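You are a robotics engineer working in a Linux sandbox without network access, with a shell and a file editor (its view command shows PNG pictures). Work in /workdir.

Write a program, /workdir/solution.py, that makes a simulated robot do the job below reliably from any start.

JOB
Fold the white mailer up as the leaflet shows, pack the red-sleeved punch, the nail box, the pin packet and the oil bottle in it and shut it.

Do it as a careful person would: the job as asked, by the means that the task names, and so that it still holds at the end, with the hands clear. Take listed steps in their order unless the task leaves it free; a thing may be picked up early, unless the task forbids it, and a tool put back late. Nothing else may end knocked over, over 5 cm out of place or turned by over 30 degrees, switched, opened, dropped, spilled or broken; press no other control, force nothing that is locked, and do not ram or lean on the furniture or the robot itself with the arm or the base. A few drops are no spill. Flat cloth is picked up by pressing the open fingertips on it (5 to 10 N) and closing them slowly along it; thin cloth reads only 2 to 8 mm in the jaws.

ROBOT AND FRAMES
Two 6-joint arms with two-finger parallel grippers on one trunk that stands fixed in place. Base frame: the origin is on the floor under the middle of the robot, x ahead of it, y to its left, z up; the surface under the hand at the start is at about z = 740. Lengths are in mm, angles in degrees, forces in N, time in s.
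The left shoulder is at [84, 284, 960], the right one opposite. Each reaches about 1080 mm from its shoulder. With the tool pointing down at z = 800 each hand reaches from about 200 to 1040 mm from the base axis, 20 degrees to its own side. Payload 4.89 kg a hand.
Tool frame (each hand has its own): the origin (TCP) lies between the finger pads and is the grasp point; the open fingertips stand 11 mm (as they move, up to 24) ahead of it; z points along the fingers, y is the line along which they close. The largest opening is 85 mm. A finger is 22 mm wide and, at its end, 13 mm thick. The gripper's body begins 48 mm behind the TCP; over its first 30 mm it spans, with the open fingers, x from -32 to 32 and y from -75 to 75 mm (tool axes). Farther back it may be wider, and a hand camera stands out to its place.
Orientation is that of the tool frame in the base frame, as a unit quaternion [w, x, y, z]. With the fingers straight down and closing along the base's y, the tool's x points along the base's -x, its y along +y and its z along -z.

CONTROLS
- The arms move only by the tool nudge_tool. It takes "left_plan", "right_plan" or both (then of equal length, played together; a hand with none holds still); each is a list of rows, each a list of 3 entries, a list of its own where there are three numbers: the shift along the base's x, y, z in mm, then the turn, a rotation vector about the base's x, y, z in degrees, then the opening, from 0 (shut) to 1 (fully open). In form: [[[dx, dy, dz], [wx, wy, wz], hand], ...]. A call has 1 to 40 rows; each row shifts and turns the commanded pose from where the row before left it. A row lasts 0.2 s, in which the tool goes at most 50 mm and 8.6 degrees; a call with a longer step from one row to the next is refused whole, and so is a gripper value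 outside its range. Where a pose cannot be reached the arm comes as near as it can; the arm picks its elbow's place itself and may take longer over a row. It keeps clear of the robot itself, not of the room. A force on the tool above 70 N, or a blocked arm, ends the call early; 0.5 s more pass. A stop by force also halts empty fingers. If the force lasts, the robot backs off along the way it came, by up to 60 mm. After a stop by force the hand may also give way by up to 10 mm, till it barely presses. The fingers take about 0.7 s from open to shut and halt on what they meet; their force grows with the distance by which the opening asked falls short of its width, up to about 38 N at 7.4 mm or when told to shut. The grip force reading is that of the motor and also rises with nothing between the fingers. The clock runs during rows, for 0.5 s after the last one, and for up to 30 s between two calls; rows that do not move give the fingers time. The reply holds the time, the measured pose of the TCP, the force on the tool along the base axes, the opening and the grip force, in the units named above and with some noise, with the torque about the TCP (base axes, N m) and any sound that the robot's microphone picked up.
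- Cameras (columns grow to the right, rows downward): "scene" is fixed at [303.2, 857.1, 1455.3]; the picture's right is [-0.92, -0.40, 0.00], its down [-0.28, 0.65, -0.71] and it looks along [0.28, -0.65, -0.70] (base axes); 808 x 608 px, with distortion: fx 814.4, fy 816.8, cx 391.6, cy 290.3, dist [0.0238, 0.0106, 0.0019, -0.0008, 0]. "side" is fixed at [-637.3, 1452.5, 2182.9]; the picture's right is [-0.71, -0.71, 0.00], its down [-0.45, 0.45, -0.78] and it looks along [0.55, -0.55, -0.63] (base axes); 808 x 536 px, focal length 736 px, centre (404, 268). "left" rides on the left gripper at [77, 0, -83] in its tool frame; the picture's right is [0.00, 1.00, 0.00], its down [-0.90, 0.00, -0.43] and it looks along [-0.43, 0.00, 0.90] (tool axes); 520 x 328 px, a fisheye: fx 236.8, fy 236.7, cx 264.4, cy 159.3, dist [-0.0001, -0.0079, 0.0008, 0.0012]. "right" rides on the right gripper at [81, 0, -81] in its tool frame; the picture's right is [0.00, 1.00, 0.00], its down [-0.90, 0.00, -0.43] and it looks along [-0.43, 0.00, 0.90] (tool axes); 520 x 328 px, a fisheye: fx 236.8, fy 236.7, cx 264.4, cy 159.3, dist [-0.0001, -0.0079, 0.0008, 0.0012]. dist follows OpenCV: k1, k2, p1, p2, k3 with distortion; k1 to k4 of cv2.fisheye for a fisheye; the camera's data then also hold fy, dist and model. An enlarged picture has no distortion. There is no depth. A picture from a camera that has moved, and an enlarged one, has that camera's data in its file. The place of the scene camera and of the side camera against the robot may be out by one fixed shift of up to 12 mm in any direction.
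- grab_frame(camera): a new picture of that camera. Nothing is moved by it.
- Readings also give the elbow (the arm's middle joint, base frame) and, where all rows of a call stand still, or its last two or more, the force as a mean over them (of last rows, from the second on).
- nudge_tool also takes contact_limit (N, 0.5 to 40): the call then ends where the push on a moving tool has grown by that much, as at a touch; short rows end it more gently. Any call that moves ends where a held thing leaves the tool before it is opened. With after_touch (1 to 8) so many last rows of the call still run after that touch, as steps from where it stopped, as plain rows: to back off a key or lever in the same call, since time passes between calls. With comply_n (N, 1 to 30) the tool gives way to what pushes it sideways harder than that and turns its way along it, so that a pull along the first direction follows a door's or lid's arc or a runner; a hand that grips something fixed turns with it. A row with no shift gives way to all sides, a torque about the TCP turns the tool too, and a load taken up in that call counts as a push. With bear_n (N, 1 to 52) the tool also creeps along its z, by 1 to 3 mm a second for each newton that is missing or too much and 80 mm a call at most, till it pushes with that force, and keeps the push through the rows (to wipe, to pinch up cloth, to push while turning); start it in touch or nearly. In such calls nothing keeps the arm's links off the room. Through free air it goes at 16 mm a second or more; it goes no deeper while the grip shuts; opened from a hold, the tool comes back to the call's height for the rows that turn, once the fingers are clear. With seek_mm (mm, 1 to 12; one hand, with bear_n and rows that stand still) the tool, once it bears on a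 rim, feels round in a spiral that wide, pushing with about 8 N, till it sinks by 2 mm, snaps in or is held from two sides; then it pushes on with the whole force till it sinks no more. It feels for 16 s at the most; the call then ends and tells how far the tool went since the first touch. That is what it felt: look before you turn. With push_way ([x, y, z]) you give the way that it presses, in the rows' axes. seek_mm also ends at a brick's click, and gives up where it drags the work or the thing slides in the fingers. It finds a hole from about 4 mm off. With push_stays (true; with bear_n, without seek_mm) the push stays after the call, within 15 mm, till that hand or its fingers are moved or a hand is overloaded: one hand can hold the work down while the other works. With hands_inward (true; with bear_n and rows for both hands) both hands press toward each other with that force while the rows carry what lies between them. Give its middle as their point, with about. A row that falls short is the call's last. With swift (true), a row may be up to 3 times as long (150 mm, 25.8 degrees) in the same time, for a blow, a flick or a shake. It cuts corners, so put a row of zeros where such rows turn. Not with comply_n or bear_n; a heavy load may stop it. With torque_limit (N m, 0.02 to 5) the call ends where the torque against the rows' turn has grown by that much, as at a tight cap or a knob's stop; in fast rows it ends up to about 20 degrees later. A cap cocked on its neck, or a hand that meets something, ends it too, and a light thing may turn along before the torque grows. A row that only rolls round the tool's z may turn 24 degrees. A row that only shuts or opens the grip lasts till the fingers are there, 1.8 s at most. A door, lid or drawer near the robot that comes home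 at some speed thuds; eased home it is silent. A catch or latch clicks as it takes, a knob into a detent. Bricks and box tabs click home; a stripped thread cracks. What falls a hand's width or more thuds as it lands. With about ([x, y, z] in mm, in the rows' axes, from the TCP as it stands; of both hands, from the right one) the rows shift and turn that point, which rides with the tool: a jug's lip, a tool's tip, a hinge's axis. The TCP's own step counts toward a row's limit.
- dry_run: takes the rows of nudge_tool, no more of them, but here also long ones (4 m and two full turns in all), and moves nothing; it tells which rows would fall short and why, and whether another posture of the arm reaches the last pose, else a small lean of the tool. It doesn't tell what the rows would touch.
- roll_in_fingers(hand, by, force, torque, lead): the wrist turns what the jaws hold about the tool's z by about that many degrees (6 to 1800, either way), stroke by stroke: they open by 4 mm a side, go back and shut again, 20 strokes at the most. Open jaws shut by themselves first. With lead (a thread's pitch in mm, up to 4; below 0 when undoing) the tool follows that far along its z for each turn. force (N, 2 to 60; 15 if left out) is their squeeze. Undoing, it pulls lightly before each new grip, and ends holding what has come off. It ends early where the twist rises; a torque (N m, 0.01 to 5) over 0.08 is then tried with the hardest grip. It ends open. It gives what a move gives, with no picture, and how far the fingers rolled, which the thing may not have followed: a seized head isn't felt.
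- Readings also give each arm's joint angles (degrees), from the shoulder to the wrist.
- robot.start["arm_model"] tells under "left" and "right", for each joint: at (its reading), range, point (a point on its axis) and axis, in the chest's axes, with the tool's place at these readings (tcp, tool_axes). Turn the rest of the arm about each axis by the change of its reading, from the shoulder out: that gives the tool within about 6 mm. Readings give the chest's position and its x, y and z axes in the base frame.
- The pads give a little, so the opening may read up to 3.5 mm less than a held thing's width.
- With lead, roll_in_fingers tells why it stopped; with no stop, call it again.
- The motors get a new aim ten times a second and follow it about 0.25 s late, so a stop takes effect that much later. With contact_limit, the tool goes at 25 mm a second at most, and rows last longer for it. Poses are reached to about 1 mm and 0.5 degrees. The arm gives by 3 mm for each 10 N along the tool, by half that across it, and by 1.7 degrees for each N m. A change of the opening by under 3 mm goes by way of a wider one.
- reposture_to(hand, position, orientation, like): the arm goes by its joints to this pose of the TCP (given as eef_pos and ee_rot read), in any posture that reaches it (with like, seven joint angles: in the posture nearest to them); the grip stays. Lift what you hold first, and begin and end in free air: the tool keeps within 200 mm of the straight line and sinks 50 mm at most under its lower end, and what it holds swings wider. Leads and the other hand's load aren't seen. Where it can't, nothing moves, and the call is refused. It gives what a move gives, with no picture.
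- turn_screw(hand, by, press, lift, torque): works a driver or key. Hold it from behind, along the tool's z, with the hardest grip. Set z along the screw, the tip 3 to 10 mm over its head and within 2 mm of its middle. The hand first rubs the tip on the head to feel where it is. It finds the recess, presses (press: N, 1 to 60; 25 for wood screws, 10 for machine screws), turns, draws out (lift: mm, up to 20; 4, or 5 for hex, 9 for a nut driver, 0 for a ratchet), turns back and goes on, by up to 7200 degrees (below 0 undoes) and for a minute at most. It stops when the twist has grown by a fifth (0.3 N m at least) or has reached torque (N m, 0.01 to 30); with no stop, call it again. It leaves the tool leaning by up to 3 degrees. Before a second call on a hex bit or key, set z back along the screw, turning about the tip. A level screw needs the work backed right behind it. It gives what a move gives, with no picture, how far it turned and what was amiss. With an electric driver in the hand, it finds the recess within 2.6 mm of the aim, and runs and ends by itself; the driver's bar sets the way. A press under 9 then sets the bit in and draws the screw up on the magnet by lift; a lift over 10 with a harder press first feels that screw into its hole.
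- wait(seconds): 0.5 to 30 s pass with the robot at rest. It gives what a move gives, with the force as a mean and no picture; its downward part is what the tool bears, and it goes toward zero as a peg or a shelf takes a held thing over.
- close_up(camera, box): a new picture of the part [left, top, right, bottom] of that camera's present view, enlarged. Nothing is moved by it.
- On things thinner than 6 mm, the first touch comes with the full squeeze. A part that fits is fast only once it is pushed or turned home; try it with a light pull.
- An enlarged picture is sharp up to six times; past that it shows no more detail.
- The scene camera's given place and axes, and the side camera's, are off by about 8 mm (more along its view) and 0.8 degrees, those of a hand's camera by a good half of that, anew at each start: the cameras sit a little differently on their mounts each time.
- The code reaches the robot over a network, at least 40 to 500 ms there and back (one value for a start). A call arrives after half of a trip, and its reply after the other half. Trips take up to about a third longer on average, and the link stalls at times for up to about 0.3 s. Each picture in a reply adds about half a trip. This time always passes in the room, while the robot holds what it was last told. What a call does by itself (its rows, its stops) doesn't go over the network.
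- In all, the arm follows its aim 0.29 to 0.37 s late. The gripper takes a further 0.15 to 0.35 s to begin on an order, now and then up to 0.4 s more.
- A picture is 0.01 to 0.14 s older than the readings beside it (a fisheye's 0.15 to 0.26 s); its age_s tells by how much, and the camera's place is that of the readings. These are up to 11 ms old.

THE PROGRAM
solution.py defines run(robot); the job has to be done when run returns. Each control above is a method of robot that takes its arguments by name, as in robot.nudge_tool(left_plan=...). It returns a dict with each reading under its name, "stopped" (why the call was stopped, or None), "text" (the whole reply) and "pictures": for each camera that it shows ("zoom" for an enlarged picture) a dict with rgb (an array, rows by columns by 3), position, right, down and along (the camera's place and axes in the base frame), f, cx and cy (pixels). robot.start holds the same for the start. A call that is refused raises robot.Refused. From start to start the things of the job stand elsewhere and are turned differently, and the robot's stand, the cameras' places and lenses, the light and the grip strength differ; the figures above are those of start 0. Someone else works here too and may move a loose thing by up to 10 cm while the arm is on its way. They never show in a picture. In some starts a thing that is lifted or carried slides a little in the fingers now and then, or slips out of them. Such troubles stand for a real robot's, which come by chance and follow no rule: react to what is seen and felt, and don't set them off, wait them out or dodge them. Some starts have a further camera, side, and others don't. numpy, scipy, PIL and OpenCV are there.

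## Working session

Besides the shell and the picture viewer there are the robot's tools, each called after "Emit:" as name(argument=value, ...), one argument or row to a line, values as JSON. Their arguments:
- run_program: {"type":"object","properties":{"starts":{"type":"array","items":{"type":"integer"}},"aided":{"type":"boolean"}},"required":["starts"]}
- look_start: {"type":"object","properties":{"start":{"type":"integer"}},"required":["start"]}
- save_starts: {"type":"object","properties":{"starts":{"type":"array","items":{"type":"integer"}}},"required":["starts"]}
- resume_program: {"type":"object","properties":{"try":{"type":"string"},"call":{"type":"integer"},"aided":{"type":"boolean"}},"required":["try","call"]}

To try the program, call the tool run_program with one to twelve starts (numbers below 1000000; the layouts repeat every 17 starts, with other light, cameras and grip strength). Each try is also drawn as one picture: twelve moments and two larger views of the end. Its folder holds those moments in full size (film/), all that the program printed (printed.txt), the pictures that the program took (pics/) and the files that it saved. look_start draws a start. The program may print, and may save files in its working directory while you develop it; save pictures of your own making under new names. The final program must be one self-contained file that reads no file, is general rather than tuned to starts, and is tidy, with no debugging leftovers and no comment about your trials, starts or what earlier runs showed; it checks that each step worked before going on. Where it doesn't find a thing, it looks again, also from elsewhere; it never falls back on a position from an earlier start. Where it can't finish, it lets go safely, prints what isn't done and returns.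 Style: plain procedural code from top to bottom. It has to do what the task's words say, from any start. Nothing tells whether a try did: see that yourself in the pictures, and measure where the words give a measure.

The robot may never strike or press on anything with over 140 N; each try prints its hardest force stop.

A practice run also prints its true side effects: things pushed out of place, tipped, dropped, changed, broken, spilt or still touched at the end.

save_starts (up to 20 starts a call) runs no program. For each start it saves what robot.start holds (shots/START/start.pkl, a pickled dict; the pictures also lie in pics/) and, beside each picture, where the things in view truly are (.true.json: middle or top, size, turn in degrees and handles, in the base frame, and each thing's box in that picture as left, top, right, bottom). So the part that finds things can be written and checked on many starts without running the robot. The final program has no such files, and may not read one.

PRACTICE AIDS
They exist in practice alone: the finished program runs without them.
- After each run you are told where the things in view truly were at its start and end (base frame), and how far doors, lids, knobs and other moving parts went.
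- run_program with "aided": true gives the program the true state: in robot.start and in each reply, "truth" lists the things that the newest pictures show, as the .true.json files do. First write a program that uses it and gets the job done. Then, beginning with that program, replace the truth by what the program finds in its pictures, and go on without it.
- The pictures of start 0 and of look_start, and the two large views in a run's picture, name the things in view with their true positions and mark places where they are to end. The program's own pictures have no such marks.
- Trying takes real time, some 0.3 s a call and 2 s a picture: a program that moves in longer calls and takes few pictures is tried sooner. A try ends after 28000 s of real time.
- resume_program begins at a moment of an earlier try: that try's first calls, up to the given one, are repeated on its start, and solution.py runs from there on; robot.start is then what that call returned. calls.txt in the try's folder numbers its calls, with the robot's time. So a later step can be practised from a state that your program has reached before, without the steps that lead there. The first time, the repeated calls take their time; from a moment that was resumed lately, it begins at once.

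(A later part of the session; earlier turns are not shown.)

Emit:
run_program(
  starts=[76,77,78,79,80,81,82,83,84,85,86,87],
)

```text
start 76: the program ran to its end; ended at 1084 s after 343 calls; force stops 0; side effects: none; picture: runs/094_start76/film.png
truly, at the start (base frame, mm): white mailer middle [770.0, -105.0, 742.0], turned -43.0 degrees; red-sleeved punch middle [691.0, -367.0, 762.0], turned -76.0 degrees; white mailer inside top [773.0, -102.0, 743.0], turned -43.0 degrees; nail box middle [575.0, 330.0, 751.0], turned 53.0 degrees; pin packet middle [575.0, 185.0, 749.0], turned 125.0 degrees; oil bottle middle [680.0, 142.0, 749.0], turned -89.0 degrees; white mailer front wall middle [709.0, -170.0, 742.0], turned to 0.0 degrees (shut 90.0, open 0.0); white mailer left front ear middle [614.0, -79.0, 742.0], turned to -0.0 degrees (shut 90.0, open 0.0); white mailer left lid wing middle [806.0, 107.0, 744.0], turned to 0.0 degrees (shut 90.0, open 0.0); white mailer left back ear middle [735.0, 49.0, 743.0], turned to 0.0 degrees (shut 90.0, open 0.0); punch rest middle [692.0, -367.0, 745.0], turned -76.0 degrees; white mailer left inner wall middle [620.0, 36.0, 742.0], turned to -0.0 degrees (shut 90.0, open 0.0); white mailer right front ear middle [805.0, -259.0, 742.0], turned to 0.0 degrees (shut 90.0, open 0.0); white mailer left wall top middle [644.0, 14.0, 742.0], turned to -0.0 degrees (shut 90.0, open 0.0); white mailer left outer wall middle [669.0, -10.0, 742.0], turned to -0.0 degrees (shut 90.0, open 0.0); leaflet middle [961.0, 352.0, 873.0], turned -90.0 degrees
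truly, at the end (base frame, mm): white mailer middle [593.0, -13.0, 741.0], turned -90.0 degrees; red-sleeved punch middle [556.0, -8.0, 759.0], turned 90.0 degrees; white mailer inside top [597.0, -13.0, 743.0], turned -90.0 degrees; nail box middle [606.0, 52.0, 754.0], turned 0.0 degrees; pin packet middle [616.0, 1.0, 752.0], turned 175.0 degrees; oil bottle middle [610.0, -54.0, 752.0], turned 0.0 degrees; white mailer left wall top middle [594.0, 92.0, 803.0], turned to 86.9 degrees (shut 90.0, open 0.0); white mailer right wall top middle [593.0, -119.0, 802.0], turned to 93.1 degrees (shut 90.0, open 0.0); white mailer left front ear middle [558.0, 92.0, 773.0], turned to 89.5 degrees (shut 90.0, open 0.0); white mailer left lid wing middle [594.0, 84.0, 778.0], turned to 89.0 degrees (shut 90.0, open 0.0); white mailer right front ear middle [558.0, -118.0, 773.0], turned to 89.5 degrees (shut 90.0, open 0.0); white mailer right lid wing middle [593.0, -111.0, 778.0], turned to 89.0 degrees (shut 90.0, open 0.0); white mailer left outer wall middle [594.0, 95.0, 772.0], turned to 89.5 degrees (shut 90.0, open 0.0); white mailer right outer wall middle [593.0, -122.0, 772.0], turned to 89.6 degrees (shut 90.0, open 0.0); white mailer left inner wall middle [594.0, 88.0, 773.0], turned to 92.5 degrees (shut 90.0, open 0.0); white mailer right inner wall middle [593.0, -115.0, 772.0], turned to 86.2 degrees (shut 90.0, open 0.0)
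truly, parts that move: white mailer front wall turns from 90 (shut) to 0 (open) degrees: 0 at the start, 0 to 0 on the way, 0 at the end; white mailer left front ear turns from 90 (shut) to 0 (open) degrees: -0 at the start, -0 to -0 on the way, -0 at the end; white mailer left lid wing turns from 90 (shut) to 0 (open) degrees: 0 at the start, 0 to 0 on the way, 0 at the end; white mailer left back ear turns from 90 (shut) to 0 (open) degrees: 0 at the start, 0 to 0 on the way, 0 at the end; white mailer left inner wall turns from 90 (shut) to 0 (open) degrees: -0 at the start, -0 to -0 on the way, -0 at the end; white mailer right front ear turns from 90 (shut) to 0 (open) degrees: 0 at the start, 0 to 0 on the way, 0 at the end; white mailer left wall top turns from 90 (shut) to 0 (open) degrees: -0 at the start, -0 to -0 on the way, -0 at the end; white mailer left outer wall turns from 90 (shut) to 0 (open) degrees: -0 at the start, -0 to -0 on the way, -0 at the end
fetch: the left hand lost its hold
The mailer is folded, packed and shut.

start 77: the program ran to its end; ended at 787 s after 258 calls; force stops 0; side effects: none; picture: runs/094_start77/film.png
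truly, at the start (base frame, mm): white mailer middle [771.0, -9.0, 741.0], turned 92.0 degrees; red-sleeved punch middle [738.0, -389.0, 762.0], turned 136.0 degrees; white mailer inside top [767.0, -9.0, 743.0], turned 92.0 degrees; nail box middle [563.0, 348.0, 751.0], turned 82.0 degrees; pin packet middle [558.0, 196.0, 749.0], turned -115.0 degrees; oil bottle middle [663.0, 365.0, 749.0], turned -120.0 degrees; white mailer left lid wing middle [597.0, -135.0, 741.0], turned to 0.0 degrees (shut 90.0, open 0.0); white mailer left back ear middle [687.0, -143.0, 741.0], turned to 0.0 degrees (shut 90.0, open 0.0); white mailer tuck flap middle [509.0, -18.0, 741.0], turned to -0.0 degrees (shut 90.0, open 0.0); white mailer lid middle [593.0, -15.0, 741.0], turned to -0.0 degrees (shut 90.0, open 0.0); white mailer back wall middle [681.0, -12.0, 741.0], turned to -0.0 degrees (shut 90.0, open 0.0); white mailer left wall top middle [777.0, -182.0, 741.0], turned to 0.0 degrees (shut 90.0, open 0.0); white mailer left outer wall middle [776.0, -148.0, 741.0], turned to -0.0 degrees (shut 90.0, open 0.0); white mailer left inner wall middle [778.0, -215.0, 741.0], turned to 0.0 degrees (shut 90.0, open 0.0); punch rest middle [737.0, -390.0, 745.0], turned 136.0 degrees; white mailer right lid wing middle [588.0, 104.0, 741.0], turned to 0.0 degrees (shut 90.0, open 0.0)
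truly, at the end (base frame, mm): white mailer middle [595.0, -22.0, 741.0], turned -94.0 degrees; red-sleeved punch middle [556.0, -25.0, 759.0], turned -94.0 degrees; white mailer inside top [599.0, -22.0, 743.0], turned -94.0 degrees; nail box middle [617.0, 40.0, 754.0], turned -4.0 degrees; oil bottle middle [607.0, -65.0, 752.0], turned 177.0 degrees; white mailer left wall top middle [602.0, 83.0, 802.0], turned to 94.9 degrees (shut 90.0, open 0.0); white mailer right wall top middle [588.0, -127.0, 802.0], turned to 93.5 degrees (shut 90.0, open 0.0); white mailer left front ear middle [567.0, 86.0, 773.0], turned to 89.5 degrees (shut 90.0, open 0.0); white mailer left lid wing middle [602.0, 76.0, 778.0], turned to 88.0 degrees (shut 90.0, open 0.0); white mailer left outer wall middle [602.0, 86.0, 772.0], turned to 89.6 degrees (shut 90.0, open 0.0); white mailer right lid wing middle [588.0, -119.0, 778.0], turned to 89.0 degrees (shut 90.0, open 0.0); white mailer right front ear middle [553.0, -124.0, 773.0], turned to 89.5 degrees (shut 90.0, open 0.0); white mailer right outer wall middle [587.0, -130.0, 772.0], turned to 89.6 degrees (shut 90.0, open 0.0); white mailer left inner wall middle [602.0, 80.0, 772.0], turned to 85.4 degrees (shut 90.0, open 0.0); white mailer right inner wall middle [588.0, -123.0, 772.0], turned to 85.8 degrees (shut 90.0, open 0.0); white mailer right back ear middle [620.0, -129.0, 770.0], turned to 89.5 degrees (shut 90.0, open 0.0)
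truly, parts that move: white mailer left lid wing turns from 90 (shut) to 0 (open) degrees: 0 at the start, 0 to 0 on the way, 0 at the end; white mailer left back ear turns from 90 (shut) to 0 (open) degrees: 0 at the start, 0 to 0 on the way, 0 at the end; white mailer tuck flap turns from 90 (shut) to 0 (open) degrees: -0 at the start, -0 to -0 on the way, -0 at the end; white mailer lid turns from 90 (shut) to 0 (open) degrees: -0 at the start, -0 to -0 on the way, 0 at the end; white mailer back wall turns from 90 (shut) to 0 (open) degrees: -0 at the start, -0 to -0 on the way, 0 at the end; white mailer left wall top turns from 90 (shut) to 0 (open) degrees: 0 at the start, 0 to 0 on the way, 0 at the end; white mailer left outer wall turns from 90 (shut) to 0 (open) degrees: -0 at the start, -0 to -0 on the way, 0 at the end; white mailer left inner wall turns from 90 (shut) to 0 (open) degrees: 0 at the start, 0 to 0 on the way, 0 at the end
The mailer is folded, packed and shut.

start 78: the program ran to its end; ended at 1119 s after 361 calls; force stops 0; side effects: none; picture: runs/094_start78/film.png
truly, at the start (base frame, mm): white mailer middle [650.0, -16.0, 743.0], turned -44.0 degrees; red-sleeved punch middle [500.0, -309.0, 762.0], turned 8.0 degrees; white mailer inside top [653.0, -13.0, 745.0], turned -44.0 degrees; nail box middle [463.0, 291.0, 751.0], turned 98.0 degrees; pin packet middle [528.0, 397.0, 749.0], turned -179.0 degrees; oil bottle middle [644.0, 333.0, 749.0], turned -32.0 degrees; white mailer front wall middle [588.0, -80.0, 743.0], turned to 0.1 degrees (shut 90.0, open 0.0); white mailer left front ear middle [494.0, 12.0, 742.0], turned to 0.9 degrees (shut 90.0, open 0.0); white mailer right front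 ear middle [682.0, -171.0, 745.0], turned to -0.0 degrees (shut 90.0, open 0.0); white mailer left outer wall middle [550.0, 81.0, 742.0], turned to 0.8 degrees (shut 90.0, open 0.0); white mailer right outer wall middle [749.0, -113.0, 744.0], turned to -1.5 degrees (shut 90.0, open 0.0); punch rest middle [500.0, -308.0, 745.0], turned 8.0 degrees; leaflet middle [844.0, 379.0, 873.0], turned -91.0 degrees; white mailer left wall top middle [526.0, 105.0, 742.0], turned to 0.1 degrees (shut 90.0, open 0.0); white mailer right wall top middle [774.0, -137.0, 744.0], turned to -0.5 degrees (shut 90.0, open 0.0); white mailer back wall middle [713.0, 48.0, 743.0], turned to 0.2 degrees (shut 90.0, open 0.0)
truly, at the end (base frame, mm): white mailer middle [590.0, 26.0, 741.0], turned -91.0 degrees; red-sleeved punch middle [553.0, 29.0, 759.0], turned 89.0 degrees; white mailer inside top [594.0, 26.0, 743.0], turned -91.0 degrees; nail box middle [607.0, 92.0, 754.0], turned 179.0 degrees; pin packet middle [611.0, 39.0, 752.0], turned 174.0 degrees; oil bottle middle [606.0, -16.0, 752.0], turned -1.0 degrees; white mailer back wall middle [648.0, 25.0, 772.0], turned to 91.3 degrees (shut 90.0, open 0.0); white mailer lid middle [590.0, 26.0, 800.0], turned to 91.0 degrees (shut 90.0, open 0.0); white mailer left back ear middle [624.0, 130.0, 770.0], turned to 89.5 degrees (shut 90.0, open 0.0); white mailer left wall top middle [592.0, 131.0, 802.0], turned to 93.7 degrees (shut 90.0, open 0.0); white mailer left lid wing middle [592.0, 123.0, 778.0], turned to 89.0 degrees (shut 90.0, open 0.0); white mailer left inner wall middle [592.0, 127.0, 772.0], turned to 85.6 degrees (shut 90.0, open 0.0); white mailer left outer wall middle [592.0, 134.0, 772.0], turned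 to 89.6 degrees (shut 90.0, open 0.0); white mailer right back ear middle [620.0, -80.0, 770.0], turned to 89.5 degrees (shut 90.0, open 0.0); white mailer right wall top middle [588.0, -79.0, 802.0], turned to 93.8 degrees (shut 90.0, open 0.0); white mailer right lid wing middle [588.0, -72.0, 778.0], turned to 89.0 degrees (shut 90.0, open 0.0)
truly, parts that move: white mailer front wall turns from 90 (shut) to 0 (open) degrees: 0.1 at the start, 0.1 to 0.1 on the way, 0.1 at the end; white mailer left front ear turns from 90 (shut) to 0 (open) degrees: 0.9 at the start, 0.9 to 0.9 on the way, 0.9 at the end; white mailer right front ear turns from 90 (shut) to 0 (open) degrees: -0 at the start, -0 to -0 on the way, -0 at the end; white mailer left outer wall turns from 90 (shut) to 0 (open) degrees: 0.8 at the start, 0.8 to 0.8 on the way, 0.8 at the end; white mailer right outer wall turns from 90 (shut) to 0 (open) degrees: -1.5 at the start, -1.5 to -1.5 on the way, -1.5 at the end; white mailer left wall top turns from 90 (shut) to 0 (open) degrees: 0.1 at the start, 0.1 to 0.1 on the way, 0.1 at the end; white mailer right wall top turns from 90 (shut) to 0 (open) degrees: -0.5 at the start, -0.5 to -0.5 on the way, -0.5 at the end; white mailer back wall turns from 90 (shut) to 0 (open) degrees: 0.2 at the start, 0.2 to 0.2 on the way, 0.2 at the end
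shift_thing: the left hand missed the nail box
The mailer is folded, packed and shut.

start 79: the program ran to its end; ended at 1054 s after 330 calls; force stops 0; side effects: none; picture: runs/094_start79/film.png
truly, at the start (base frame, mm): white mailer middle [475.0, -44.0, 741.0], turned -97.0 degrees; red-sleeved punch middle [605.0, -391.0, 762.0], turned -13.0 degrees; white mailer inside top [479.0, -44.0, 743.0], turned -97.0 degrees; nail box middle [427.0, 222.0, 751.0], turned -10.0 degrees; pin packet middle [646.0, 170.0, 749.0], turned -161.0 degrees; oil bottle middle [475.0, 308.0, 749.0], turned 102.0 degrees; white mailer right back ear middle [546.0, -185.0, 741.0], turned to 0.0 degrees (shut 90.0, open 0.0); white mailer right outer wall middle [458.0, -182.0, 741.0], turned to -0.0 degrees (shut 90.0, open 0.0); white mailer right wall top middle [454.0, -215.0, 741.0], turned to 0.0 degrees (shut 90.0, open 0.0); white mailer right inner wall middle [450.0, -248.0, 741.0], turned to 0.0 degrees (shut 90.0, open 0.0); white mailer right lid wing middle [637.0, -184.0, 741.0], turned to 0.0 degrees (shut 90.0, open 0.0); white mailer back wall middle [564.0, -55.0, 741.0], turned to -0.0 degrees (shut 90.0, open 0.0); leaflet middle [830.0, 364.0, 873.0], turned -89.0 degrees; white mailer right front ear middle [371.0, -163.0, 742.0], turned to -0.0 degrees (shut 90.0, open 0.0); white mailer lid middle [651.0, -65.0, 741.0], turned to -0.0 degrees (shut 90.0, open 0.0); white mailer left inner wall middle [500.0, 161.0, 741.0], turned to 0.0 degrees (shut 90.0, open 0.0)
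truly, at the end (base frame, mm): white mailer middle [545.0, 45.0, 741.0], turned -104.0 degrees; red-sleeved punch middle [605.0, -391.0, 762.0], turned -13.0 degrees; white mailer inside top [548.0, 44.0, 743.0], turned -104.0 degrees; nail box middle [600.0, 260.0, 751.0], turned 91.0 degrees; pin packet middle [685.0, 375.0, 749.0], turned -180.0 degrees; oil bottle middle [439.0, 335.0, 749.0], turned -120.0 degrees; white mailer right lid wing middle [588.0, -89.0, 860.0], turned to -0.6 degrees (shut 90.0, open 0.0); white mailer tuck flap middle [628.0, 24.0, 942.0], turned to 0.7 degrees (shut 90.0, open 0.0); white mailer right inner wall middle [500.0, -134.0, 803.0], turned to 0.8 degrees (shut 90.0, open 0.0); white mailer left lid wing middle [646.0, 143.0, 860.0], turned to -0.1 degrees (shut 90.0, open 0.0); white mailer left inner wall middle [577.0, 174.0, 809.0], turned to 70.8 degrees (shut 90.0, open 0.0); white mailer right wall top middle [506.0, -109.0, 782.0], turned to 0.8 degrees (shut 90.0, open 0.0); white mailer left wall top middle [582.0, 195.0, 786.0], turned to 24.0 degrees (shut 90.0, open 0.0); white mailer lid middle [617.0, 27.0, 859.0], turned to -0.9 degrees (shut 90.0, open 0.0); white mailer left front ear middle [535.0, 157.0, 773.0], turned to 87.3 degrees (shut 90.0, open 0.0); white mailer right back ear middle [554.0, -70.0, 774.0], turned to 81.0 degrees (shut 90.0, open 0.0)
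truly, parts that move: white mailer right back ear turns from 90 (shut) to 0 (open) degrees: 0 at the start, 0 to 0 on the way, 0 at the end; white mailer right outer wall turns from 90 (shut) to 0 (open) degrees: -0 at the start, -0 to -0 on the way, 0 at the end; white mailer right wall top turns from 90 (shut) to 0 (open) degrees: 0 at the start, 0 to 0 on the way, -0 at the end; white mailer right inner wall turns from 90 (shut) to 0 (open) degrees: 0 at the start, 0 to 0 on the way, 0 at the end; white mailer right lid wing turns from 90 (shut) to 0 (open) degrees: 0 at the start, 0 to 0 on the way, 0 at the end; white mailer back wall turns from 90 (shut) to 0 (open) degrees: -0 at the start, -0 to -0 on the way, 0 at the end; white mailer right front ear turns from 90 (shut) to 0 (open) degrees: -0 at the start, -0 to -0 on the way, -0 at the end; white mailer lid turns from 90 (shut) to 0 (open) degrees: -0 at the start, -0 to -0 on the way, -0 at the end
shift_thing: the left hand met something in its way
roll_side: the left hand missed the double wall
Stopped because not folded far enough: left outer. Not done: folding the mailer, packing the punch, packing the nail box, packing the pin packet, packing the oil bottle, shutting the lid.

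start 80: the program ran to its end; ended at 874 s after 283 calls; force stops 0; side effects: none; picture: runs/094_start80/film.png
truly, at the start (base frame, mm): white mailer middle [706.0, -139.0, 741.0], turned 145.0 degrees; red-sleeved punch middle [604.0, -452.0, 762.0], turned -14.0 degrees; white mailer inside top [704.0, -142.0, 743.0], turned 145.0 degrees; nail box middle [468.0, 220.0, 751.0], turned 148.0 degrees; pin packet middle [640.0, 320.0, 749.0], turned -161.0 degrees; oil bottle middle [572.0, 220.0, 749.0], turned -25.0 degrees; white mailer right back ear middle [548.0, -136.0, 741.0], turned to 0.0 degrees (shut 90.0, open 0.0); white mailer right lid wing middle [506.0, -216.0, 741.0], turned to 0.0 degrees (shut 90.0, open 0.0); white mailer back wall middle [655.0, -212.0, 741.0], turned to -0.0 degrees (shut 90.0, open 0.0); white mailer lid middle [604.0, -284.0, 741.0], turned to -0.0 degrees (shut 90.0, open 0.0); white mailer right outer wall middle [592.0, -59.0, 741.0], turned to -0.0 degrees (shut 90.0, open 0.0); white mailer right wall top middle [565.0, -40.0, 741.0], turned to 0.0 degrees (shut 90.0, open 0.0); white mailer tuck flap middle [556.0, -353.0, 741.0], turned to -0.0 degrees (shut 90.0, open 0.0); white mailer right inner wall middle [537.0, -21.0, 741.0], turned to 0.0 degrees (shut 90.0, open 0.0); white mailer left lid wing middle [702.0, -354.0, 741.0], turned to 0.0 degrees (shut 90.0, open 0.0); white mailer left back ear middle [763.0, -286.0, 741.0], turned to 0.0 degrees (shut 90.0, open 0.0)
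truly, at the end (base frame, mm): white mailer middle [593.0, -3.0, 741.0], turned -90.0 degrees; red-sleeved punch middle [556.0, 0.0, 759.0], turned 90.0 degrees; white mailer inside top [597.0, -3.0, 743.0], turned -90.0 degrees; nail box middle [612.0, 64.0, 754.0], turned 180.0 degrees; pin packet middle [619.0, 11.0, 752.0], turned 174.0 degrees; oil bottle middle [614.0, -43.0, 752.0], turned 0.0 degrees; white mailer left wall top middle [593.0, 102.0, 802.0], turned to 92.0 degrees (shut 90.0, open 0.0); white mailer right wall top middle [593.0, -109.0, 802.0], turned to 92.2 degrees (shut 90.0, open 0.0); white mailer left front ear middle [558.0, 102.0, 773.0], turned to 89.5 degrees (shut 90.0, open 0.0); white mailer left lid wing middle [594.0, 94.0, 778.0], turned to 89.0 degrees (shut 90.0, open 0.0); white mailer right front ear middle [558.0, -109.0, 773.0], turned to 89.5 degrees (shut 90.0, open 0.0); white mailer left outer wall middle [593.0, 105.0, 772.0], turned to 89.5 degrees (shut 90.0, open 0.0); white mailer right lid wing middle [593.0, -101.0, 778.0], turned to 89.0 degrees (shut 90.0, open 0.0); white mailer left inner wall middle [593.0, 98.0, 772.0], turned to 87.4 degrees (shut 90.0, open 0.0); white mailer right outer wall middle [593.0, -112.0, 772.0], turned to 89.5 degrees (shut 90.0, open 0.0); white mailer right inner wall middle [593.0, -105.0, 772.0], turned to 87.1 degrees (shut 90.0, open 0.0)
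truly, parts that move: white mailer right back ear turns from 90 (shut) to 0 (open) degrees: 0 at the start, 0 to 0 on the way, 0 at the end; white mailer right lid wing turns from 90 (shut) to 0 (open) degrees: 0 at the start, 0 to 0 on the way, 0 at the end; white mailer back wall turns from 90 (shut) to 0 (open) degrees: -0 at the start, -0 to -0 on the way, 0 at the end; white mailer lid turns from 90 (shut) to 0 (open) degrees: -0 at the start, -0 to -0 on the way, -0 at the end; white mailer right outer wall turns from 90 (shut) to 0 (open) degrees: -0 at the start, -0 to -0 on the way, 0 at the end; white mailer right wall top turns from 90 (shut) to 0 (open) degrees: 0 at the start, 0 to 0 on the way, 0 at the end; white mailer tuck flap turns from 90 (shut) to 0 (open) degrees: -0 at the start, -0 to -0 on the way, -0 at the end; white mailer right inner wall turns from 90 (shut) to 0 (open) degrees: 0 at the start, 0 to 0 on the way, 0 at the end
shift_thing: the left hand lost its hold
The mailer is folded, packed and shut.

start 81: the program ran to its end; ended at 868 s after 287 calls; force stops 0; side effects: none; picture: runs/094_start81/film.png
truly, at the start (base frame, mm): white mailer middle [678.0, -26.0, 741.0], turned -70.0 degrees; red-sleeved punch middle [560.0, -279.0, 762.0], turned -135.0 degrees; white mailer inside top [682.0, -25.0, 743.0], turned -70.0 degrees; nail box middle [677.0, 343.0, 751.0], turned 31.0 degrees; pin packet middle [753.0, 247.0, 749.0], turned 126.0 degrees; oil bottle middle [860.0, 235.0, 749.0], turned 138.0 degrees; punch rest middle [560.0, -279.0, 745.0], turned -135.0 degrees; white mailer right front ear middle [640.0, -179.0, 741.0], turned to -0.0 degrees (shut 90.0, open 0.0); white mailer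 front wall middle [594.0, -57.0, 741.0], turned to 0.0 degrees (shut 90.0, open 0.0); white mailer right outer wall middle [726.0, -156.0, 741.0], turned to -0.0 degrees (shut 90.0, open 0.0); white mailer right wall top middle [738.0, -188.0, 741.0], turned to 0.0 degrees (shut 90.0, open 0.0); white mailer right inner wall middle [749.0, -220.0, 741.0], turned to 0.0 degrees (shut 90.0, open 0.0); leaflet middle [934.0, 509.0, 873.0], turned -91.0 degrees; white mailer right back ear middle [806.0, -119.0, 741.0], turned to 0.0 degrees (shut 90.0, open 0.0); white mailer left front ear middle [550.0, 67.0, 741.0], turned to -0.0 degrees (shut 90.0, open 0.0); white mailer back wall middle [762.0, 5.0, 741.0], turned to -0.0 degrees (shut 90.0, open 0.0)
truly, at the end (base frame, mm): white mailer middle [592.0, 32.0, 741.0], turned -92.0 degrees; red-sleeved punch middle [553.0, 26.0, 758.0], turned -92.0 degrees; white mailer inside top [596.0, 32.0, 743.0], turned -92.0 degrees; nail box middle [611.0, 98.0, 754.0], turned -2.0 degrees; pin packet middle [618.0, 47.0, 752.0], turned 178.0 degrees; oil bottle middle [607.0, -9.0, 752.0], turned 178.0 degrees; white mailer left wall top middle [595.0, 138.0, 802.0], turned to 93.8 degrees (shut 90.0, open 0.0); white mailer right wall top middle [589.0, -73.0, 802.0], turned to 94.9 degrees (shut 90.0, open 0.0); white mailer left front ear middle [560.0, 139.0, 773.0], turned to 89.5 degrees (shut 90.0, open 0.0); white mailer left lid wing middle [595.0, 130.0, 778.0], turned to 89.0 degrees (shut 90.0, open 0.0); white mailer right front ear middle [553.0, -72.0, 773.0], turned to 89.5 degrees (shut 90.0, open 0.0); white mailer right lid wing middle [589.0, -65.0, 778.0], turned to 88.0 degrees (shut 90.0, open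 0.0); white mailer left outer wall middle [596.0, 141.0, 772.0], turned to 89.6 degrees (shut 90.0, open 0.0); white mailer right outer wall middle [589.0, -76.0, 772.0], turned to 89.6 degrees (shut 90.0, open 0.0); white mailer left inner wall middle [595.0, 134.0, 772.0], turned to 85.6 degrees (shut 90.0, open 0.0); white mailer right inner wall middle [589.0, -69.0, 772.0], turned to 85.4 degrees (shut 90.0, open 0.0)
truly, parts that move: white mailer right front ear turns from 90 (shut) to 0 (open) degrees: -0 at the start, -0 to -0 on the way, -0 at the end; white mailer front wall turns from 90 (shut) to 0 (open) degrees: 0 at the start, 0 to 0 on the way, 0 at the end; white mailer right outer wall turns from 90 (shut) to 0 (open) degrees: -0 at the start, -0 to -0 on the way, 0 at the end; white mailer right wall top turns from 90 (shut) to 0 (open) degrees: 0 at the start, 0 to 0 on the way, -0 at the end; white mailer right inner wall turns from 90 (shut) to 0 (open) degrees: 0 at the start, 0 to 0 on the way, -0 at the end; white mailer right back ear turns from 90 (shut) to 0 (open) degrees: 0 at the start, 0 to 0 on the way, 0 at the end; white mailer left front ear turns from 90 (shut) to 0 (open) degrees: -0 at the start, -0 to -0 on the way, -0 at the end; white mailer back wall turns from 90 (shut) to 0 (open) degrees: -0 at the start, -0 to -0 on the way, 0 at the end
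The mailer is folded, packed and shut.

start 82: the program ran to its end; ended at 944 s after 311 calls; force stops 0; side effects: none; picture: runs/094_start82/film.png
truly, at the start (base frame, mm): white mailer middle [602.0, 27.0, 741.0], turned -40.0 degrees; red-sleeved punch middle [613.0, -372.0, 762.0], turned -65.0 degrees; white mailer inside top [604.0, 31.0, 743.0], turned -40.0 degrees; nail box middle [410.0, 448.0, 751.0], turned -79.0 degrees; pin packet middle [527.0, 266.0, 749.0], turned 161.0 degrees; oil bottle middle [535.0, 406.0, 749.0], turned 92.0 degrees; white mailer right front ear middle [645.0, -125.0, 741.0], turned to -0.0 degrees (shut 90.0, open 0.0); white mailer right outer wall middle [708.0, -62.0, 741.0], turned to -0.0 degrees (shut 90.0, open 0.0); white mailer right wall top middle [733.0, -84.0, 741.0], turned to 0.0 degrees (shut 90.0, open 0.0); leaflet middle [773.0, 508.0, 873.0], turned -95.0 degrees; white mailer front wall middle [544.0, -41.0, 741.0], turned to 0.0 degrees (shut 90.0, open 0.0); white mailer right inner wall middle [759.0, -106.0, 741.0], turned to 0.0 degrees (shut 90.0, open 0.0); white mailer right back ear middle [759.0, 10.0, 741.0], turned to 0.0 degrees (shut 90.0, open 0.0); white mailer back wall middle [660.0, 96.0, 741.0], turned to -0.0 degrees (shut 90.0, open 0.0); white mailer left front ear middle [445.0, 45.0, 741.0], turned to -0.0 degrees (shut 90.0, open 0.0); white mailer right lid wing middle [808.0, 86.0, 741.0], turned to 0.0 degrees (shut 90.0, open 0.0)
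truly, at the end (base frame, mm): white mailer middle [582.0, 30.0, 741.0], turned -90.0 degrees; white mailer inside top [586.0, 30.0, 743.0], turned -90.0 degrees; nail box middle [600.0, 95.0, 754.0], turned 180.0 degrees; pin packet middle [603.0, 46.0, 752.0], turned 178.0 degrees; oil bottle middle [601.0, -10.0, 752.0], turned 0.0 degrees; white mailer left wall top middle [582.0, 135.0, 802.0], turned to 93.6 degrees (shut 90.0, open 0.0); white mailer right wall top middle [583.0, -75.0, 802.0], turned to 93.7 degrees (shut 90.0, open 0.0); white mailer left front ear middle [546.0, 135.0, 773.0], turned to 89.5 degrees (shut 90.0, open 0.0); white mailer left lid wing middle [582.0, 127.0, 778.0], turned to 89.0 degrees (shut 90.0, open 0.0); white mailer left outer wall middle [582.0, 139.0, 772.0], turned to 89.6 degrees (shut 90.0, open 0.0); white mailer right front ear middle [547.0, -75.0, 773.0], turned to 89.5 degrees (shut 90.0, open 0.0); white mailer right lid wing middle [583.0, -67.0, 778.0], turned to 89.0 degrees (shut 90.0, open 0.0); white mailer left inner wall middle [582.0, 131.0, 772.0], turned to 85.7 degrees (shut 90.0, open 0.0); white mailer right outer wall middle [583.0, -79.0, 772.0], turned to 89.6 degrees (shut 90.0, open 0.0); white mailer right inner wall middle [582.0, -71.0, 772.0], turned to 85.6 degrees (shut 90.0, open 0.0); white mailer left back ear middle [614.0, 135.0, 770.0], turned to 89.5 degrees (shut 90.0, open 0.0)
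truly, parts that move: white mailer right front ear turns from 90 (shut) to 0 (open) degrees: -0 at the start, -0 to -0 on the way, -0 at the end; white mailer right outer wall turns from 90 (shut) to 0 (open) degrees: -0 at the start, -0 to -0 on the way, -0 at the end; white mailer right wall top turns from 90 (shut) to 0 (open) degrees: 0 at the start, 0 to 0 on the way, 0 at the end; white mailer front wall turns from 90 (shut) to 0 (open) degrees: 0 at the start, 0 to 0 on the way, 0 at the end; white mailer right inner wall turns from 90 (shut) to 0 (open) degrees: 0 at the start, 0 to 0 on the way, 0 at the end; white mailer right back ear turns from 90 (shut) to 0 (open) degrees: 0 at the start, 0 to 0 on the way, 0 at the end; white mailer back wall turns from 90 (shut) to 0 (open) degrees: -0 at the start, -0 to -0 on the way, 0 at the end; white mailer left front ear turns from 90 (shut) to 0 (open) degrees: -0 at the start, -0 to -0 on the way, 0 at the end
fetch: the right hand lost its hold
The mailer is folded, packed and shut.

start 83: the program ran to its end; ended at 1097 s after 359 calls; force stops 0; side effects: none; picture: runs/094_start83/film.png
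truly, at the start (base frame, mm): white mailer middle [673.0, -43.0, 743.0], turned -116.0 degrees; red-sleeved punch middle [755.0, -332.0, 762.0], turned 172.0 degrees; white mailer inside top [676.0, -45.0, 745.0], turned -116.0 degrees; nail box middle [452.0, 122.0, 751.0], turned -111.0 degrees; pin packet middle [527.0, 29.0, 749.0], turned 101.0 degrees; oil bottle middle [641.0, 225.0, 749.0], turned 2.0 degrees; white mailer right inner wall middle [581.0, -228.0, 743.0], turned to -0.0 degrees (shut 90.0, open 0.0); punch rest middle [755.0, -333.0, 745.0], turned 172.0 degrees; white mailer right wall top middle [596.0, -198.0, 743.0], turned to -0.1 degrees (shut 90.0, open 0.0); white mailer right back ear middle [693.0, -200.0, 745.0], turned to -0.0 degrees (shut 90.0, open 0.0); white mailer left front ear middle [652.0, 114.0, 742.0], turned to 0.3 degrees (shut 90.0, open 0.0); white mailer right outer wall middle [611.0, -168.0, 743.0], turned to -0.0 degrees (shut 90.0, open 0.0); white mailer right lid wing middle [779.0, -229.0, 744.0], turned to -0.0 degrees (shut 90.0, open 0.0); white mailer front wall middle [593.0, -3.0, 742.0], turned to 1.5 degrees (shut 90.0, open 0.0); white mailer right front ear middle [535.0, -121.0, 742.0], turned to 0.1 degrees (shut 90.0, open 0.0); white mailer left outer wall middle [734.0, 81.0, 743.0], turned to -0.0 degrees (shut 90.0, open 0.0)
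truly, at the end (base frame, mm): white mailer middle [593.0, -16.0, 741.0], turned -91.0 degrees; red-sleeved punch middle [555.0, -16.0, 759.0], turned -92.0 degrees; white mailer inside top [597.0, -16.0, 743.0], turned -91.0 degrees; nail box middle [609.0, 50.0, 754.0], turned -1.0 degrees; pin packet middle [616.0, -1.0, 752.0], turned 176.0 degrees; oil bottle middle [612.0, -56.0, 752.0], turned 1.0 degrees; white mailer back wall middle [651.0, -17.0, 772.0], turned to 91.3 degrees (shut 90.0, open 0.0); white mailer lid middle [593.0, -16.0, 800.0], turned to 91.0 degrees (shut 90.0, open 0.0); white mailer left back ear middle [627.0, 89.0, 770.0], turned to 89.5 degrees (shut 90.0, open 0.0); white mailer left wall top middle [595.0, 89.0, 802.0], turned to 94.9 degrees (shut 90.0, open 0.0); white mailer left lid wing middle [595.0, 82.0, 778.0], turned to 88.0 degrees (shut 90.0, open 0.0); white mailer left inner wall middle [595.0, 86.0, 772.0], turned to 85.4 degrees (shut 90.0, open 0.0); white mailer right back ear middle [623.0, -122.0, 770.0], turned to 89.5 degrees (shut 90.0, open 0.0); white mailer left outer wall middle [595.0, 93.0, 772.0], turned to 89.6 degrees (shut 90.0, open 0.0); white mailer right wall top middle [590.0, -121.0, 802.0], turned to 94.9 degrees (shut 90.0, open 0.0); white mailer right lid wing middle [591.0, -114.0, 778.0], turned to 88.0 degrees (shut 90.0, open 0.0)
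truly, parts that move: white mailer right inner wall turns from 90 (shut) to 0 (open) degrees: -0 at the start, -0 to -0 on the way, -0 at the end; white mailer right wall top turns from 90 (shut) to 0 (open) degrees: -0.1 at the start, -0.1 to -0.1 on the way, -0.1 at the end; white mailer right back ear turns from 90 (shut) to 0 (open) degrees: -0 at the start, -0 to -0 on the way, -0 at the end; white mailer left front ear turns from 90 (shut) to 0 (open) degrees: 0.3 at the start, 0.3 to 0.3 on the way, 0.3 at the end; white mailer right outer wall turns from 90 (shut) to 0 (open) degrees: -0 at the start, -0 to -0 on the way, -0 at the end; white mailer right lid wing turns from 90 (shut) to 0 (open) degrees: -0 at the start, -0 to -0 on the way, -0 at the end; white mailer front wall turns from 90 (shut) to 0 (open) degrees: 1.5 at the start, 1.5 to 1.5 on the way, 1.5 at the end; white mailer right front ear turns from 90 (shut) to 0 (open) degrees: 0.1 at the start, 0.1 to 0.1 on the way, 0.1 at the end
The mailer is folded, packed and shut.

start 84: the program ran to its end; ended at 843 s after 279 calls; force stops 0; side effects: none; picture: runs/094_start84/film.png
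truly, at the start (base frame, mm): white mailer middle [506.0, -86.0, 741.0], turned -67.0 degrees; red-sleeved punch middle [573.0, -408.0, 762.0], turned -114.0 degrees; white mailer inside top [509.0, -84.0, 743.0], turned -67.0 degrees; nail box middle [398.0, 194.0, 751.0], turned -166.0 degrees; pin packet middle [508.0, 255.0, 749.0], turned 179.0 degrees; oil bottle middle [634.0, 204.0, 749.0], turned -35.0 degrees; white mailer right outer wall middle [559.0, -214.0, 741.0], turned to 0.0 degrees (shut 90.0, open 0.0); white mailer right wall top middle [572.0, -245.0, 741.0], turned to 0.0 degrees (shut 90.0, open 0.0); white mailer right front ear middle [474.0, -241.0, 741.0], turned to -0.0 degrees (shut 90.0, open 0.0); white mailer right back ear middle [637.0, -173.0, 741.0], turned to 0.0 degrees (shut 90.0, open 0.0); white mailer right inner wall middle [585.0, -276.0, 741.0], turned to 0.0 degrees (shut 90.0, open 0.0); white mailer left back ear middle [537.0, 69.0, 741.0], turned to 0.0 degrees (shut 90.0, open 0.0); white mailer front wall middle [423.0, -120.0, 741.0], turned to 0.0 degrees (shut 90.0, open 0.0); white mailer left inner wall middle [426.0, 105.0, 741.0], turned to 0.0 degrees (shut 90.0, open 0.0); white mailer left lid wing middle [624.0, 93.0, 741.0], turned to 0.0 degrees (shut 90.0, open 0.0); white mailer left wall top middle [439.0, 74.0, 741.0], turned to 0.0 degrees (shut 90.0, open 0.0)
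truly, at the end (base frame, mm): white mailer middle [594.0, 9.0, 741.0], turned -91.0 degrees; red-sleeved punch middle [557.0, 5.0, 759.0], turned -91.0 degrees; white mailer inside top [598.0, 9.0, 743.0], turned -91.0 degrees; nail box middle [613.0, 75.0, 754.0], turned -1.0 degrees; pin packet middle [618.0, 23.0, 752.0], turned 175.0 degrees; oil bottle middle [610.0, -32.0, 752.0], turned -1.0 degrees; white mailer left wall top middle [597.0, 115.0, 802.0], turned to 93.4 degrees (shut 90.0, open 0.0); white mailer right wall top middle [592.0, -96.0, 802.0], turned to 94.8 degrees (shut 90.0, open 0.0); white mailer left front ear middle [562.0, 115.0, 773.0], turned to 89.5 degrees (shut 90.0, open 0.0); white mailer left lid wing middle [597.0, 107.0, 778.0], turned to 89.0 degrees (shut 90.0, open 0.0); white mailer right front ear middle [557.0, -95.0, 773.0], turned to 89.5 degrees (shut 90.0, open 0.0); white mailer right lid wing middle [592.0, -88.0, 778.0], turned to 88.0 degrees (shut 90.0, open 0.0); white mailer left outer wall middle [597.0, 118.0, 772.0], turned to 89.6 degrees (shut 90.0, open 0.0); white mailer right outer wall middle [592.0, -99.0, 772.0], turned to 89.6 degrees (shut 90.0, open 0.0); white mailer left inner wall middle [597.0, 111.0, 772.0], turned to 85.9 degrees (shut 90.0, open 0.0); white mailer right inner wall middle [592.0, -92.0, 772.0], turned to 85.4 degrees (shut 90.0, open 0.0)
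truly, parts that move: white mailer right outer wall turns from 90 (shut) to 0 (open) degrees: 0 at the start, 0 to 0 on the way, 0 at the end; white mailer right wall top turns from 90 (shut) to 0 (open) degrees: 0 at the start, 0 to 0 on the way, -0 at the end; white mailer right front ear turns from 90 (shut) to 0 (open) degrees: -0 at the start, -0 to -0 on the way, 0 at the end; white mailer right back ear turns from 90 (shut) to 0 (open) degrees: 0 at the start, 0 to 0 on the way, 0 at the end; white mailer right inner wall turns from 90 (shut) to 0 (open) degrees: 0 at the start, 0 to 0 on the way, -0 at the end; white mailer left back ear turns from 90 (shut) to 0 (open) degrees: 0 at the start, 0 to 0 on the way, 0 at the end; white mailer front wall turns from 90 (shut) to 0 (open) degrees: 0 at the start, 0 to 0 on the way, 0 at the end; white mailer left inner wall turns from 90 (shut) to 0 (open) degrees: 0 at the start, 0 to 0 on the way, 0 at the end
The mailer is folded, packed and shut.

start 85: the program ran to its end; ended at 960 s after 275 calls; force stops 0; side effects: none; picture: runs/094_start85/film.png
truly, at the start (base frame, mm): white mailer middle [538.0, 71.0, 741.0], turned -113.0 degrees; red-sleeved punch middle [611.0, -285.0, 762.0], turned 160.0 degrees; white mailer inside top [542.0, 69.0, 743.0], turned -113.0 degrees; nail box middle [792.0, 189.0, 751.0], turned 33.0 degrees; pin packet middle [483.0, 318.0, 749.0], turned -45.0 degrees; oil bottle middle [539.0, 434.0, 749.0], turned -44.0 degrees; white mailer right back ear middle [568.0, -84.0, 741.0], turned to 0.0 degrees (shut 90.0, open 0.0); white mailer right inner wall middle [458.0, -119.0, 741.0], turned to 0.0 degrees (shut 90.0, open 0.0); white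 mailer right wall top middle [471.0, -88.0, 741.0], turned to 0.0 degrees (shut 90.0, open 0.0); white mailer right outer wall middle [484.0, -57.0, 741.0], turned to -0.0 degrees (shut 90.0, open 0.0); white mailer right lid wing middle [656.0, -109.0, 741.0], turned to 0.0 degrees (shut 90.0, open 0.0); white mailer left inner wall middle [618.0, 261.0, 741.0], turned to 0.0 degrees (shut 90.0, open 0.0); white mailer left front ear middle [508.0, 226.0, 741.0], turned to -0.0 degrees (shut 90.0, open 0.0); punch rest middle [610.0, -286.0, 745.0], turned 160.0 degrees; white mailer left wall top middle [605.0, 230.0, 741.0], turned to 0.0 degrees (shut 90.0, open 0.0); white mailer right front ear middle [406.0, -16.0, 741.0], turned to -0.0 degrees (shut 90.0, open 0.0)
truly, at the end (base frame, mm): white mailer middle [593.0, 29.0, 741.0], turned -90.0 degrees; red-sleeved punch middle [555.0, 24.0, 759.0], turned -90.0 degrees; white mailer inside top [597.0, 29.0, 743.0], turned -90.0 degrees; nail box middle [613.0, 94.0, 754.0], turned 0.0 degrees; pin packet middle [619.0, 43.0, 752.0], turned -5.0 degrees; oil bottle middle [610.0, -12.0, 752.0], turned -1.0 degrees; white mailer left wall top middle [594.0, 134.0, 802.0], turned to 93.6 degrees (shut 90.0, open 0.0); white mailer right wall top middle [593.0, -76.0, 802.0], turned to 94.8 degrees (shut 90.0, open 0.0); white mailer left front ear middle [558.0, 134.0, 773.0], turned to 89.5 degrees (shut 90.0, open 0.0); white mailer left lid wing middle [594.0, 126.0, 778.0], turned to 89.0 degrees (shut 90.0, open 0.0); white mailer left outer wall middle [594.0, 137.0, 772.0], turned to 89.6 degrees (shut 90.0, open 0.0); white mailer right front ear middle [557.0, -76.0, 773.0], turned to 89.5 degrees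 (shut 90.0, open 0.0); white mailer right lid wing middle [593.0, -69.0, 778.0], turned to 88.0 degrees (shut 90.0, open 0.0); white mailer left inner wall middle [594.0, 130.0, 772.0], turned to 85.8 degrees (shut 90.0, open 0.0); white mailer right outer wall middle [593.0, -80.0, 772.0], turned to 89.6 degrees (shut 90.0, open 0.0); white mailer right inner wall middle [593.0, -73.0, 772.0], turned to 85.4 degrees (shut 90.0, open 0.0)
truly, parts that move: white mailer right back ear turns from 90 (shut) to 0 (open) degrees: 0 at the start, 0 to 0 on the way, 0 at the end; white mailer right inner wall turns from 90 (shut) to 0 (open) degrees: 0 at the start, 0 to 0 on the way, 0 at the end; white mailer right wall top turns from 90 (shut) to 0 (open) degrees: 0 at the start, 0 to 0 on the way, 0 at the end; white mailer right outer wall turns from 90 (shut) to 0 (open) degrees: -0 at the start, -0 to -0 on the way, -0 at the end; white mailer right lid wing turns from 90 (shut) to 0 (open) degrees: 0 at the start, 0 to 0 on the way, 0 at the end; white mailer left inner wall turns from 90 (shut) to 0 (open) degrees: 0 at the start, 0 to 0 on the way, 0 at the end; white mailer left front ear turns from 90 (shut) to 0 (open) degrees: -0 at the start, -0 to -0 on the way, -0 at the end; white mailer left wall top turns from 90 (shut) to 0 (open) degrees: 0 at the start, 0 to 0 on the way, 0 at the end
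The mailer is folded, packed and shut.

start 86: the program ran to its end; ended at 991 s after 330 calls; force stops 0; side effects: none; picture: runs/094_start86/film.png
truly, at the start (base frame, mm): white mailer middle [603.0, 94.0, 746.0], turned -121.0 degrees; red-sleeved punch middle [618.0, -274.0, 762.0], turned -29.0 degrees; white mailer inside top [606.0, 92.0, 748.0], turned -121.0 degrees; nail box middle [431.0, 204.0, 751.0], turned 145.0 degrees; pin packet middle [575.0, 490.0, 749.0], turned -137.0 degrees; oil bottle middle [489.0, 351.0, 749.0], turned 92.0 degrees; leaflet middle [780.0, 513.0, 873.0], turned -92.0 degrees; white mailer right back ear middle [611.0, -64.0, 750.0], turned to -0.0 degrees (shut 90.0, open 0.0); white mailer right outer wall middle [531.0, -26.0, 746.0], turned to -0.6 degrees (shut 90.0, open 0.0); white mailer right wall top middle [514.0, -55.0, 746.0], turned to 0.2 degrees (shut 90.0, open 0.0); white mailer right inner wall middle [497.0, -83.0, 746.0], turned to 0.3 degrees (shut 90.0, open 0.0); white mailer right front ear middle [460.0, 26.0, 742.0], turned to 0.5 degrees (shut 90.0, open 0.0); white mailer back wall middle [679.0, 48.0, 750.0], turned to -2.7 degrees (shut 90.0, open 0.0); white mailer right lid wing middle [694.0, -100.0, 750.0], turned to -0.0 degrees (shut 90.0, open 0.0); white mailer front wall middle [526.0, 140.0, 742.0], turned to 2.6 degrees (shut 90.0, open 0.0); white mailer lid middle [755.0, 3.0, 750.0], turned to -1.8 degrees (shut 90.0, open 0.0)
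truly, at the end (base frame, mm): white mailer middle [616.0, 82.0, 741.0], turned -89.0 degrees; red-sleeved punch middle [581.0, 79.0, 759.0], turned 91.0 degrees; white mailer inside top [620.0, 82.0, 743.0], turned -89.0 degrees; nail box middle [633.0, 148.0, 754.0], turned -179.0 degrees; pin packet middle [638.0, 95.0, 752.0], turned 176.0 degrees; oil bottle middle [634.0, 41.0, 752.0], turned 1.0 degrees; white mailer left wall top middle [615.0, 187.0, 802.0], turned to 91.4 degrees (shut 90.0, open 0.0); white mailer left back ear middle [647.0, 187.0, 770.0], turned to 89.5 degrees (shut 90.0, open 0.0); white mailer left lid wing middle [615.0, 179.0, 778.0], turned to 89.0 degrees (shut 90.0, open 0.0); white mailer left outer wall middle [615.0, 190.0, 772.0], turned to 89.6 degrees (shut 90.0, open 0.0); white mailer left inner wall middle [615.0, 183.0, 772.0], turned to 88.0 degrees (shut 90.0, open 0.0); white mailer back wall middle [675.0, 82.0, 772.0], turned to 91.3 degrees (shut 90.0, open 0.0); white mailer lid middle [616.0, 82.0, 800.0], turned to 91.0 degrees (shut 90.0, open 0.0); white mailer left front ear middle [580.0, 186.0, 773.0], turned to 89.5 degrees (shut 90.0, open 0.0); white mailer tuck flap middle [560.0, 81.0, 771.0], turned to 88.4 degrees (shut 90.0, open 0.0); white mailer front wall middle [555.0, 81.0, 772.0], turned to 85.1 degrees (shut 90.0, open 0.0)
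truly, parts that move: white mailer right back ear turns from 90 (shut) to 0 (open) degrees: -0 at the start, -0 to -0 on the way, -0 at the end; white mailer right outer wall turns from 90 (shut) to 0 (open) degrees: -0.6 at the start, -0.6 to -0.6 on the way, -0.6 at the end; white mailer right wall top turns from 90 (shut) to 0 (open) degrees: 0.2 at the start, 0.2 to 0.2 on the way, 0.2 at the end; white mailer right inner wall turns from 90 (shut) to 0 (open) degrees: 0.3 at the start, 0.3 to 0.3 on the way, 0.3 at the end; white mailer right front ear turns from 90 (shut) to 0 (open) degrees: 0.5 at the start, 0.5 to 0.5 on the way, 0.5 at the end; white mailer back wall turns from 90 (shut) to 0 (open) degrees: -2.7 at the start, -2.7 to -2.7 on the way, -2.7 at the end; white mailer right lid wing turns from 90 (shut) to 0 (open) degrees: -0 at the start, -0 to -0 on the way, -0 at the end; white mailer front wall turns from 90 (shut) to 0 (open) degrees: 2.6 at the start, 2.6 to 2.6 on the way, 2.6 at the end
fetch: the left hand lost its hold
The mailer is folded, packed and shut.

start 87: the program ran to its end; ended at 918 s after 324 calls; force stops 0; side effects: none; picture: runs/094_start87/film.png
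truly, at the start (base frame, mm): white mailer middle [568.0, -81.0, 741.0], turned -38.0 degrees; red-sleeved punch middle [537.0, -304.0, 762.0], turned -52.0 degrees; white mailer inside top [571.0, -78.0, 743.0], turned -38.0 degrees; nail box middle [597.0, 319.0, 751.0], turned 25.0 degrees; pin packet middle [578.0, 204.0, 749.0], turned -97.0 degrees; oil bottle middle [486.0, 246.0, 749.0], turned -30.0 degrees; white mailer right front ear middle [618.0, -231.0, 741.0], turned to -0.0 degrees (shut 90.0, open 0.0); white mailer right outer wall middle [678.0, -166.0, 741.0], turned to -0.0 degrees (shut 90.0, open 0.0); white mailer right wall top middle [705.0, -187.0, 741.0], turned to 0.0 degrees (shut 90.0, open 0.0); white mailer right inner wall middle [731.0, -208.0, 741.0], turned to 0.0 degrees (shut 90.0, open 0.0); white mailer left lid wing middle [584.0, 133.0, 741.0], turned to 0.0 degrees (shut 90.0, open 0.0); punch rest middle [538.0, -304.0, 745.0], turned -52.0 degrees; white mailer left back ear middle [519.0, 69.0, 741.0], turned to 0.0 degrees (shut 90.0, open 0.0); white mailer right back ear middle [726.0, -92.0, 741.0], turned to 0.0 degrees (shut 90.0, open 0.0); white mailer front wall middle [514.0, -151.0, 741.0], turned to 0.0 degrees (shut 90.0, open 0.0); white mailer left inner wall middle [406.0, 46.0, 741.0], turned to 0.0 degrees (shut 90.0, open 0.0)
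truly, at the end (base frame, mm): white mailer middle [586.0, 14.0, 741.0], turned -91.0 degrees; red-sleeved punch middle [554.0, 27.0, 759.0], turned 88.0 degrees; white mailer inside top [590.0, 14.0, 743.0], turned -91.0 degrees; nail box middle [605.0, 51.0, 754.0], turned 1.0 degrees; pin packet middle [609.0, 175.0, 749.0], turned -176.0 degrees; oil bottle middle [460.0, 324.0, 756.0], turned 90.0 degrees; white mailer right lid wing middle [651.0, -107.0, 861.0], turned to 0.6 degrees (shut 90.0, open 0.0); white mailer left lid wing middle [655.0, 132.0, 861.0], turned to 0.0 degrees (shut 90.0, open 0.0); white mailer tuck flap middle [658.0, 12.0, 944.0], turned to 0.8 degrees (shut 90.0, open 0.0); white mailer right wall top middle [584.0, -92.0, 802.0], turned to 92.6 degrees (shut 90.0, open 0.0); white mailer left wall top middle [587.0, 119.0, 803.0], turned to 90.0 degrees (shut 90.0, open 0.0); white mailer lid middle [653.0, 13.0, 860.0], turned to 0.2 degrees (shut 90.0, open 0.0); white mailer left front ear middle [552.0, 119.0, 773.0], turned to 89.5 degrees (shut 90.0, open 0.0); white mailer right front ear middle [549.0, -91.0, 773.0], turned to 89.5 degrees (shut 90.0, open 0.0); white mailer right outer wall middle [584.0, -95.0, 772.0], turned to 89.5 degrees (shut 90.0, open 0.0); white mailer left outer wall middle [587.0, 122.0, 772.0], turned to 89.5 degrees (shut 90.0, open 0.0)
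truly, parts that move: white mailer right front ear turns from 90 (shut) to 0 (open) degrees: -0 at the start, -0 to -0 on the way, -0 at the end; white mailer right outer wall turns from 90 (shut) to 0 (open) degrees: -0 at the start, -0 to -0 on the way, -0 at the end; white mailer right wall top turns from 90 (shut) to 0 (open) degrees: 0 at the start, 0 to 0 on the way, 0 at the end; white mailer right inner wall turns from 90 (shut) to 0 (open) degrees: 0 at the start, 0 to 0 on the way, 0 at the end; white mailer left lid wing turns from 90 (shut) to 0 (open) degrees: 0 at the start, 0 to 0 on the way, 0 at the end; white mailer left back ear turns from 90 (shut) to 0 (open) degrees: 0 at the start, 0 to 0 on the way, 0 at the end; white mailer right back ear turns from 90 (shut) to 0 (open) degrees: 0 at the start, 0 to 0 on the way, 0 at the end; white mailer front wall turns from 90 (shut) to 0 (open) degrees: 0 at the start, 0 to 0 on the way, 0 at the end
shift_thing: the left hand lost its hold
fetch: the left hand lost its hold
fetch: the left hand met something in its way
fetch: the left hand met something in its way
fetch: the left hand met something in its way
fetch: the left hand met something in its way
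fetch: the left hand met something in its way
fetch: the left hand met something in its way
fetch: the left hand met something in its way
fetch: the left hand met something in its way
Stopped because the pin packet could not be packed. Not done: packing the pin packet, packing the oil bottle, shutting the lid.
```

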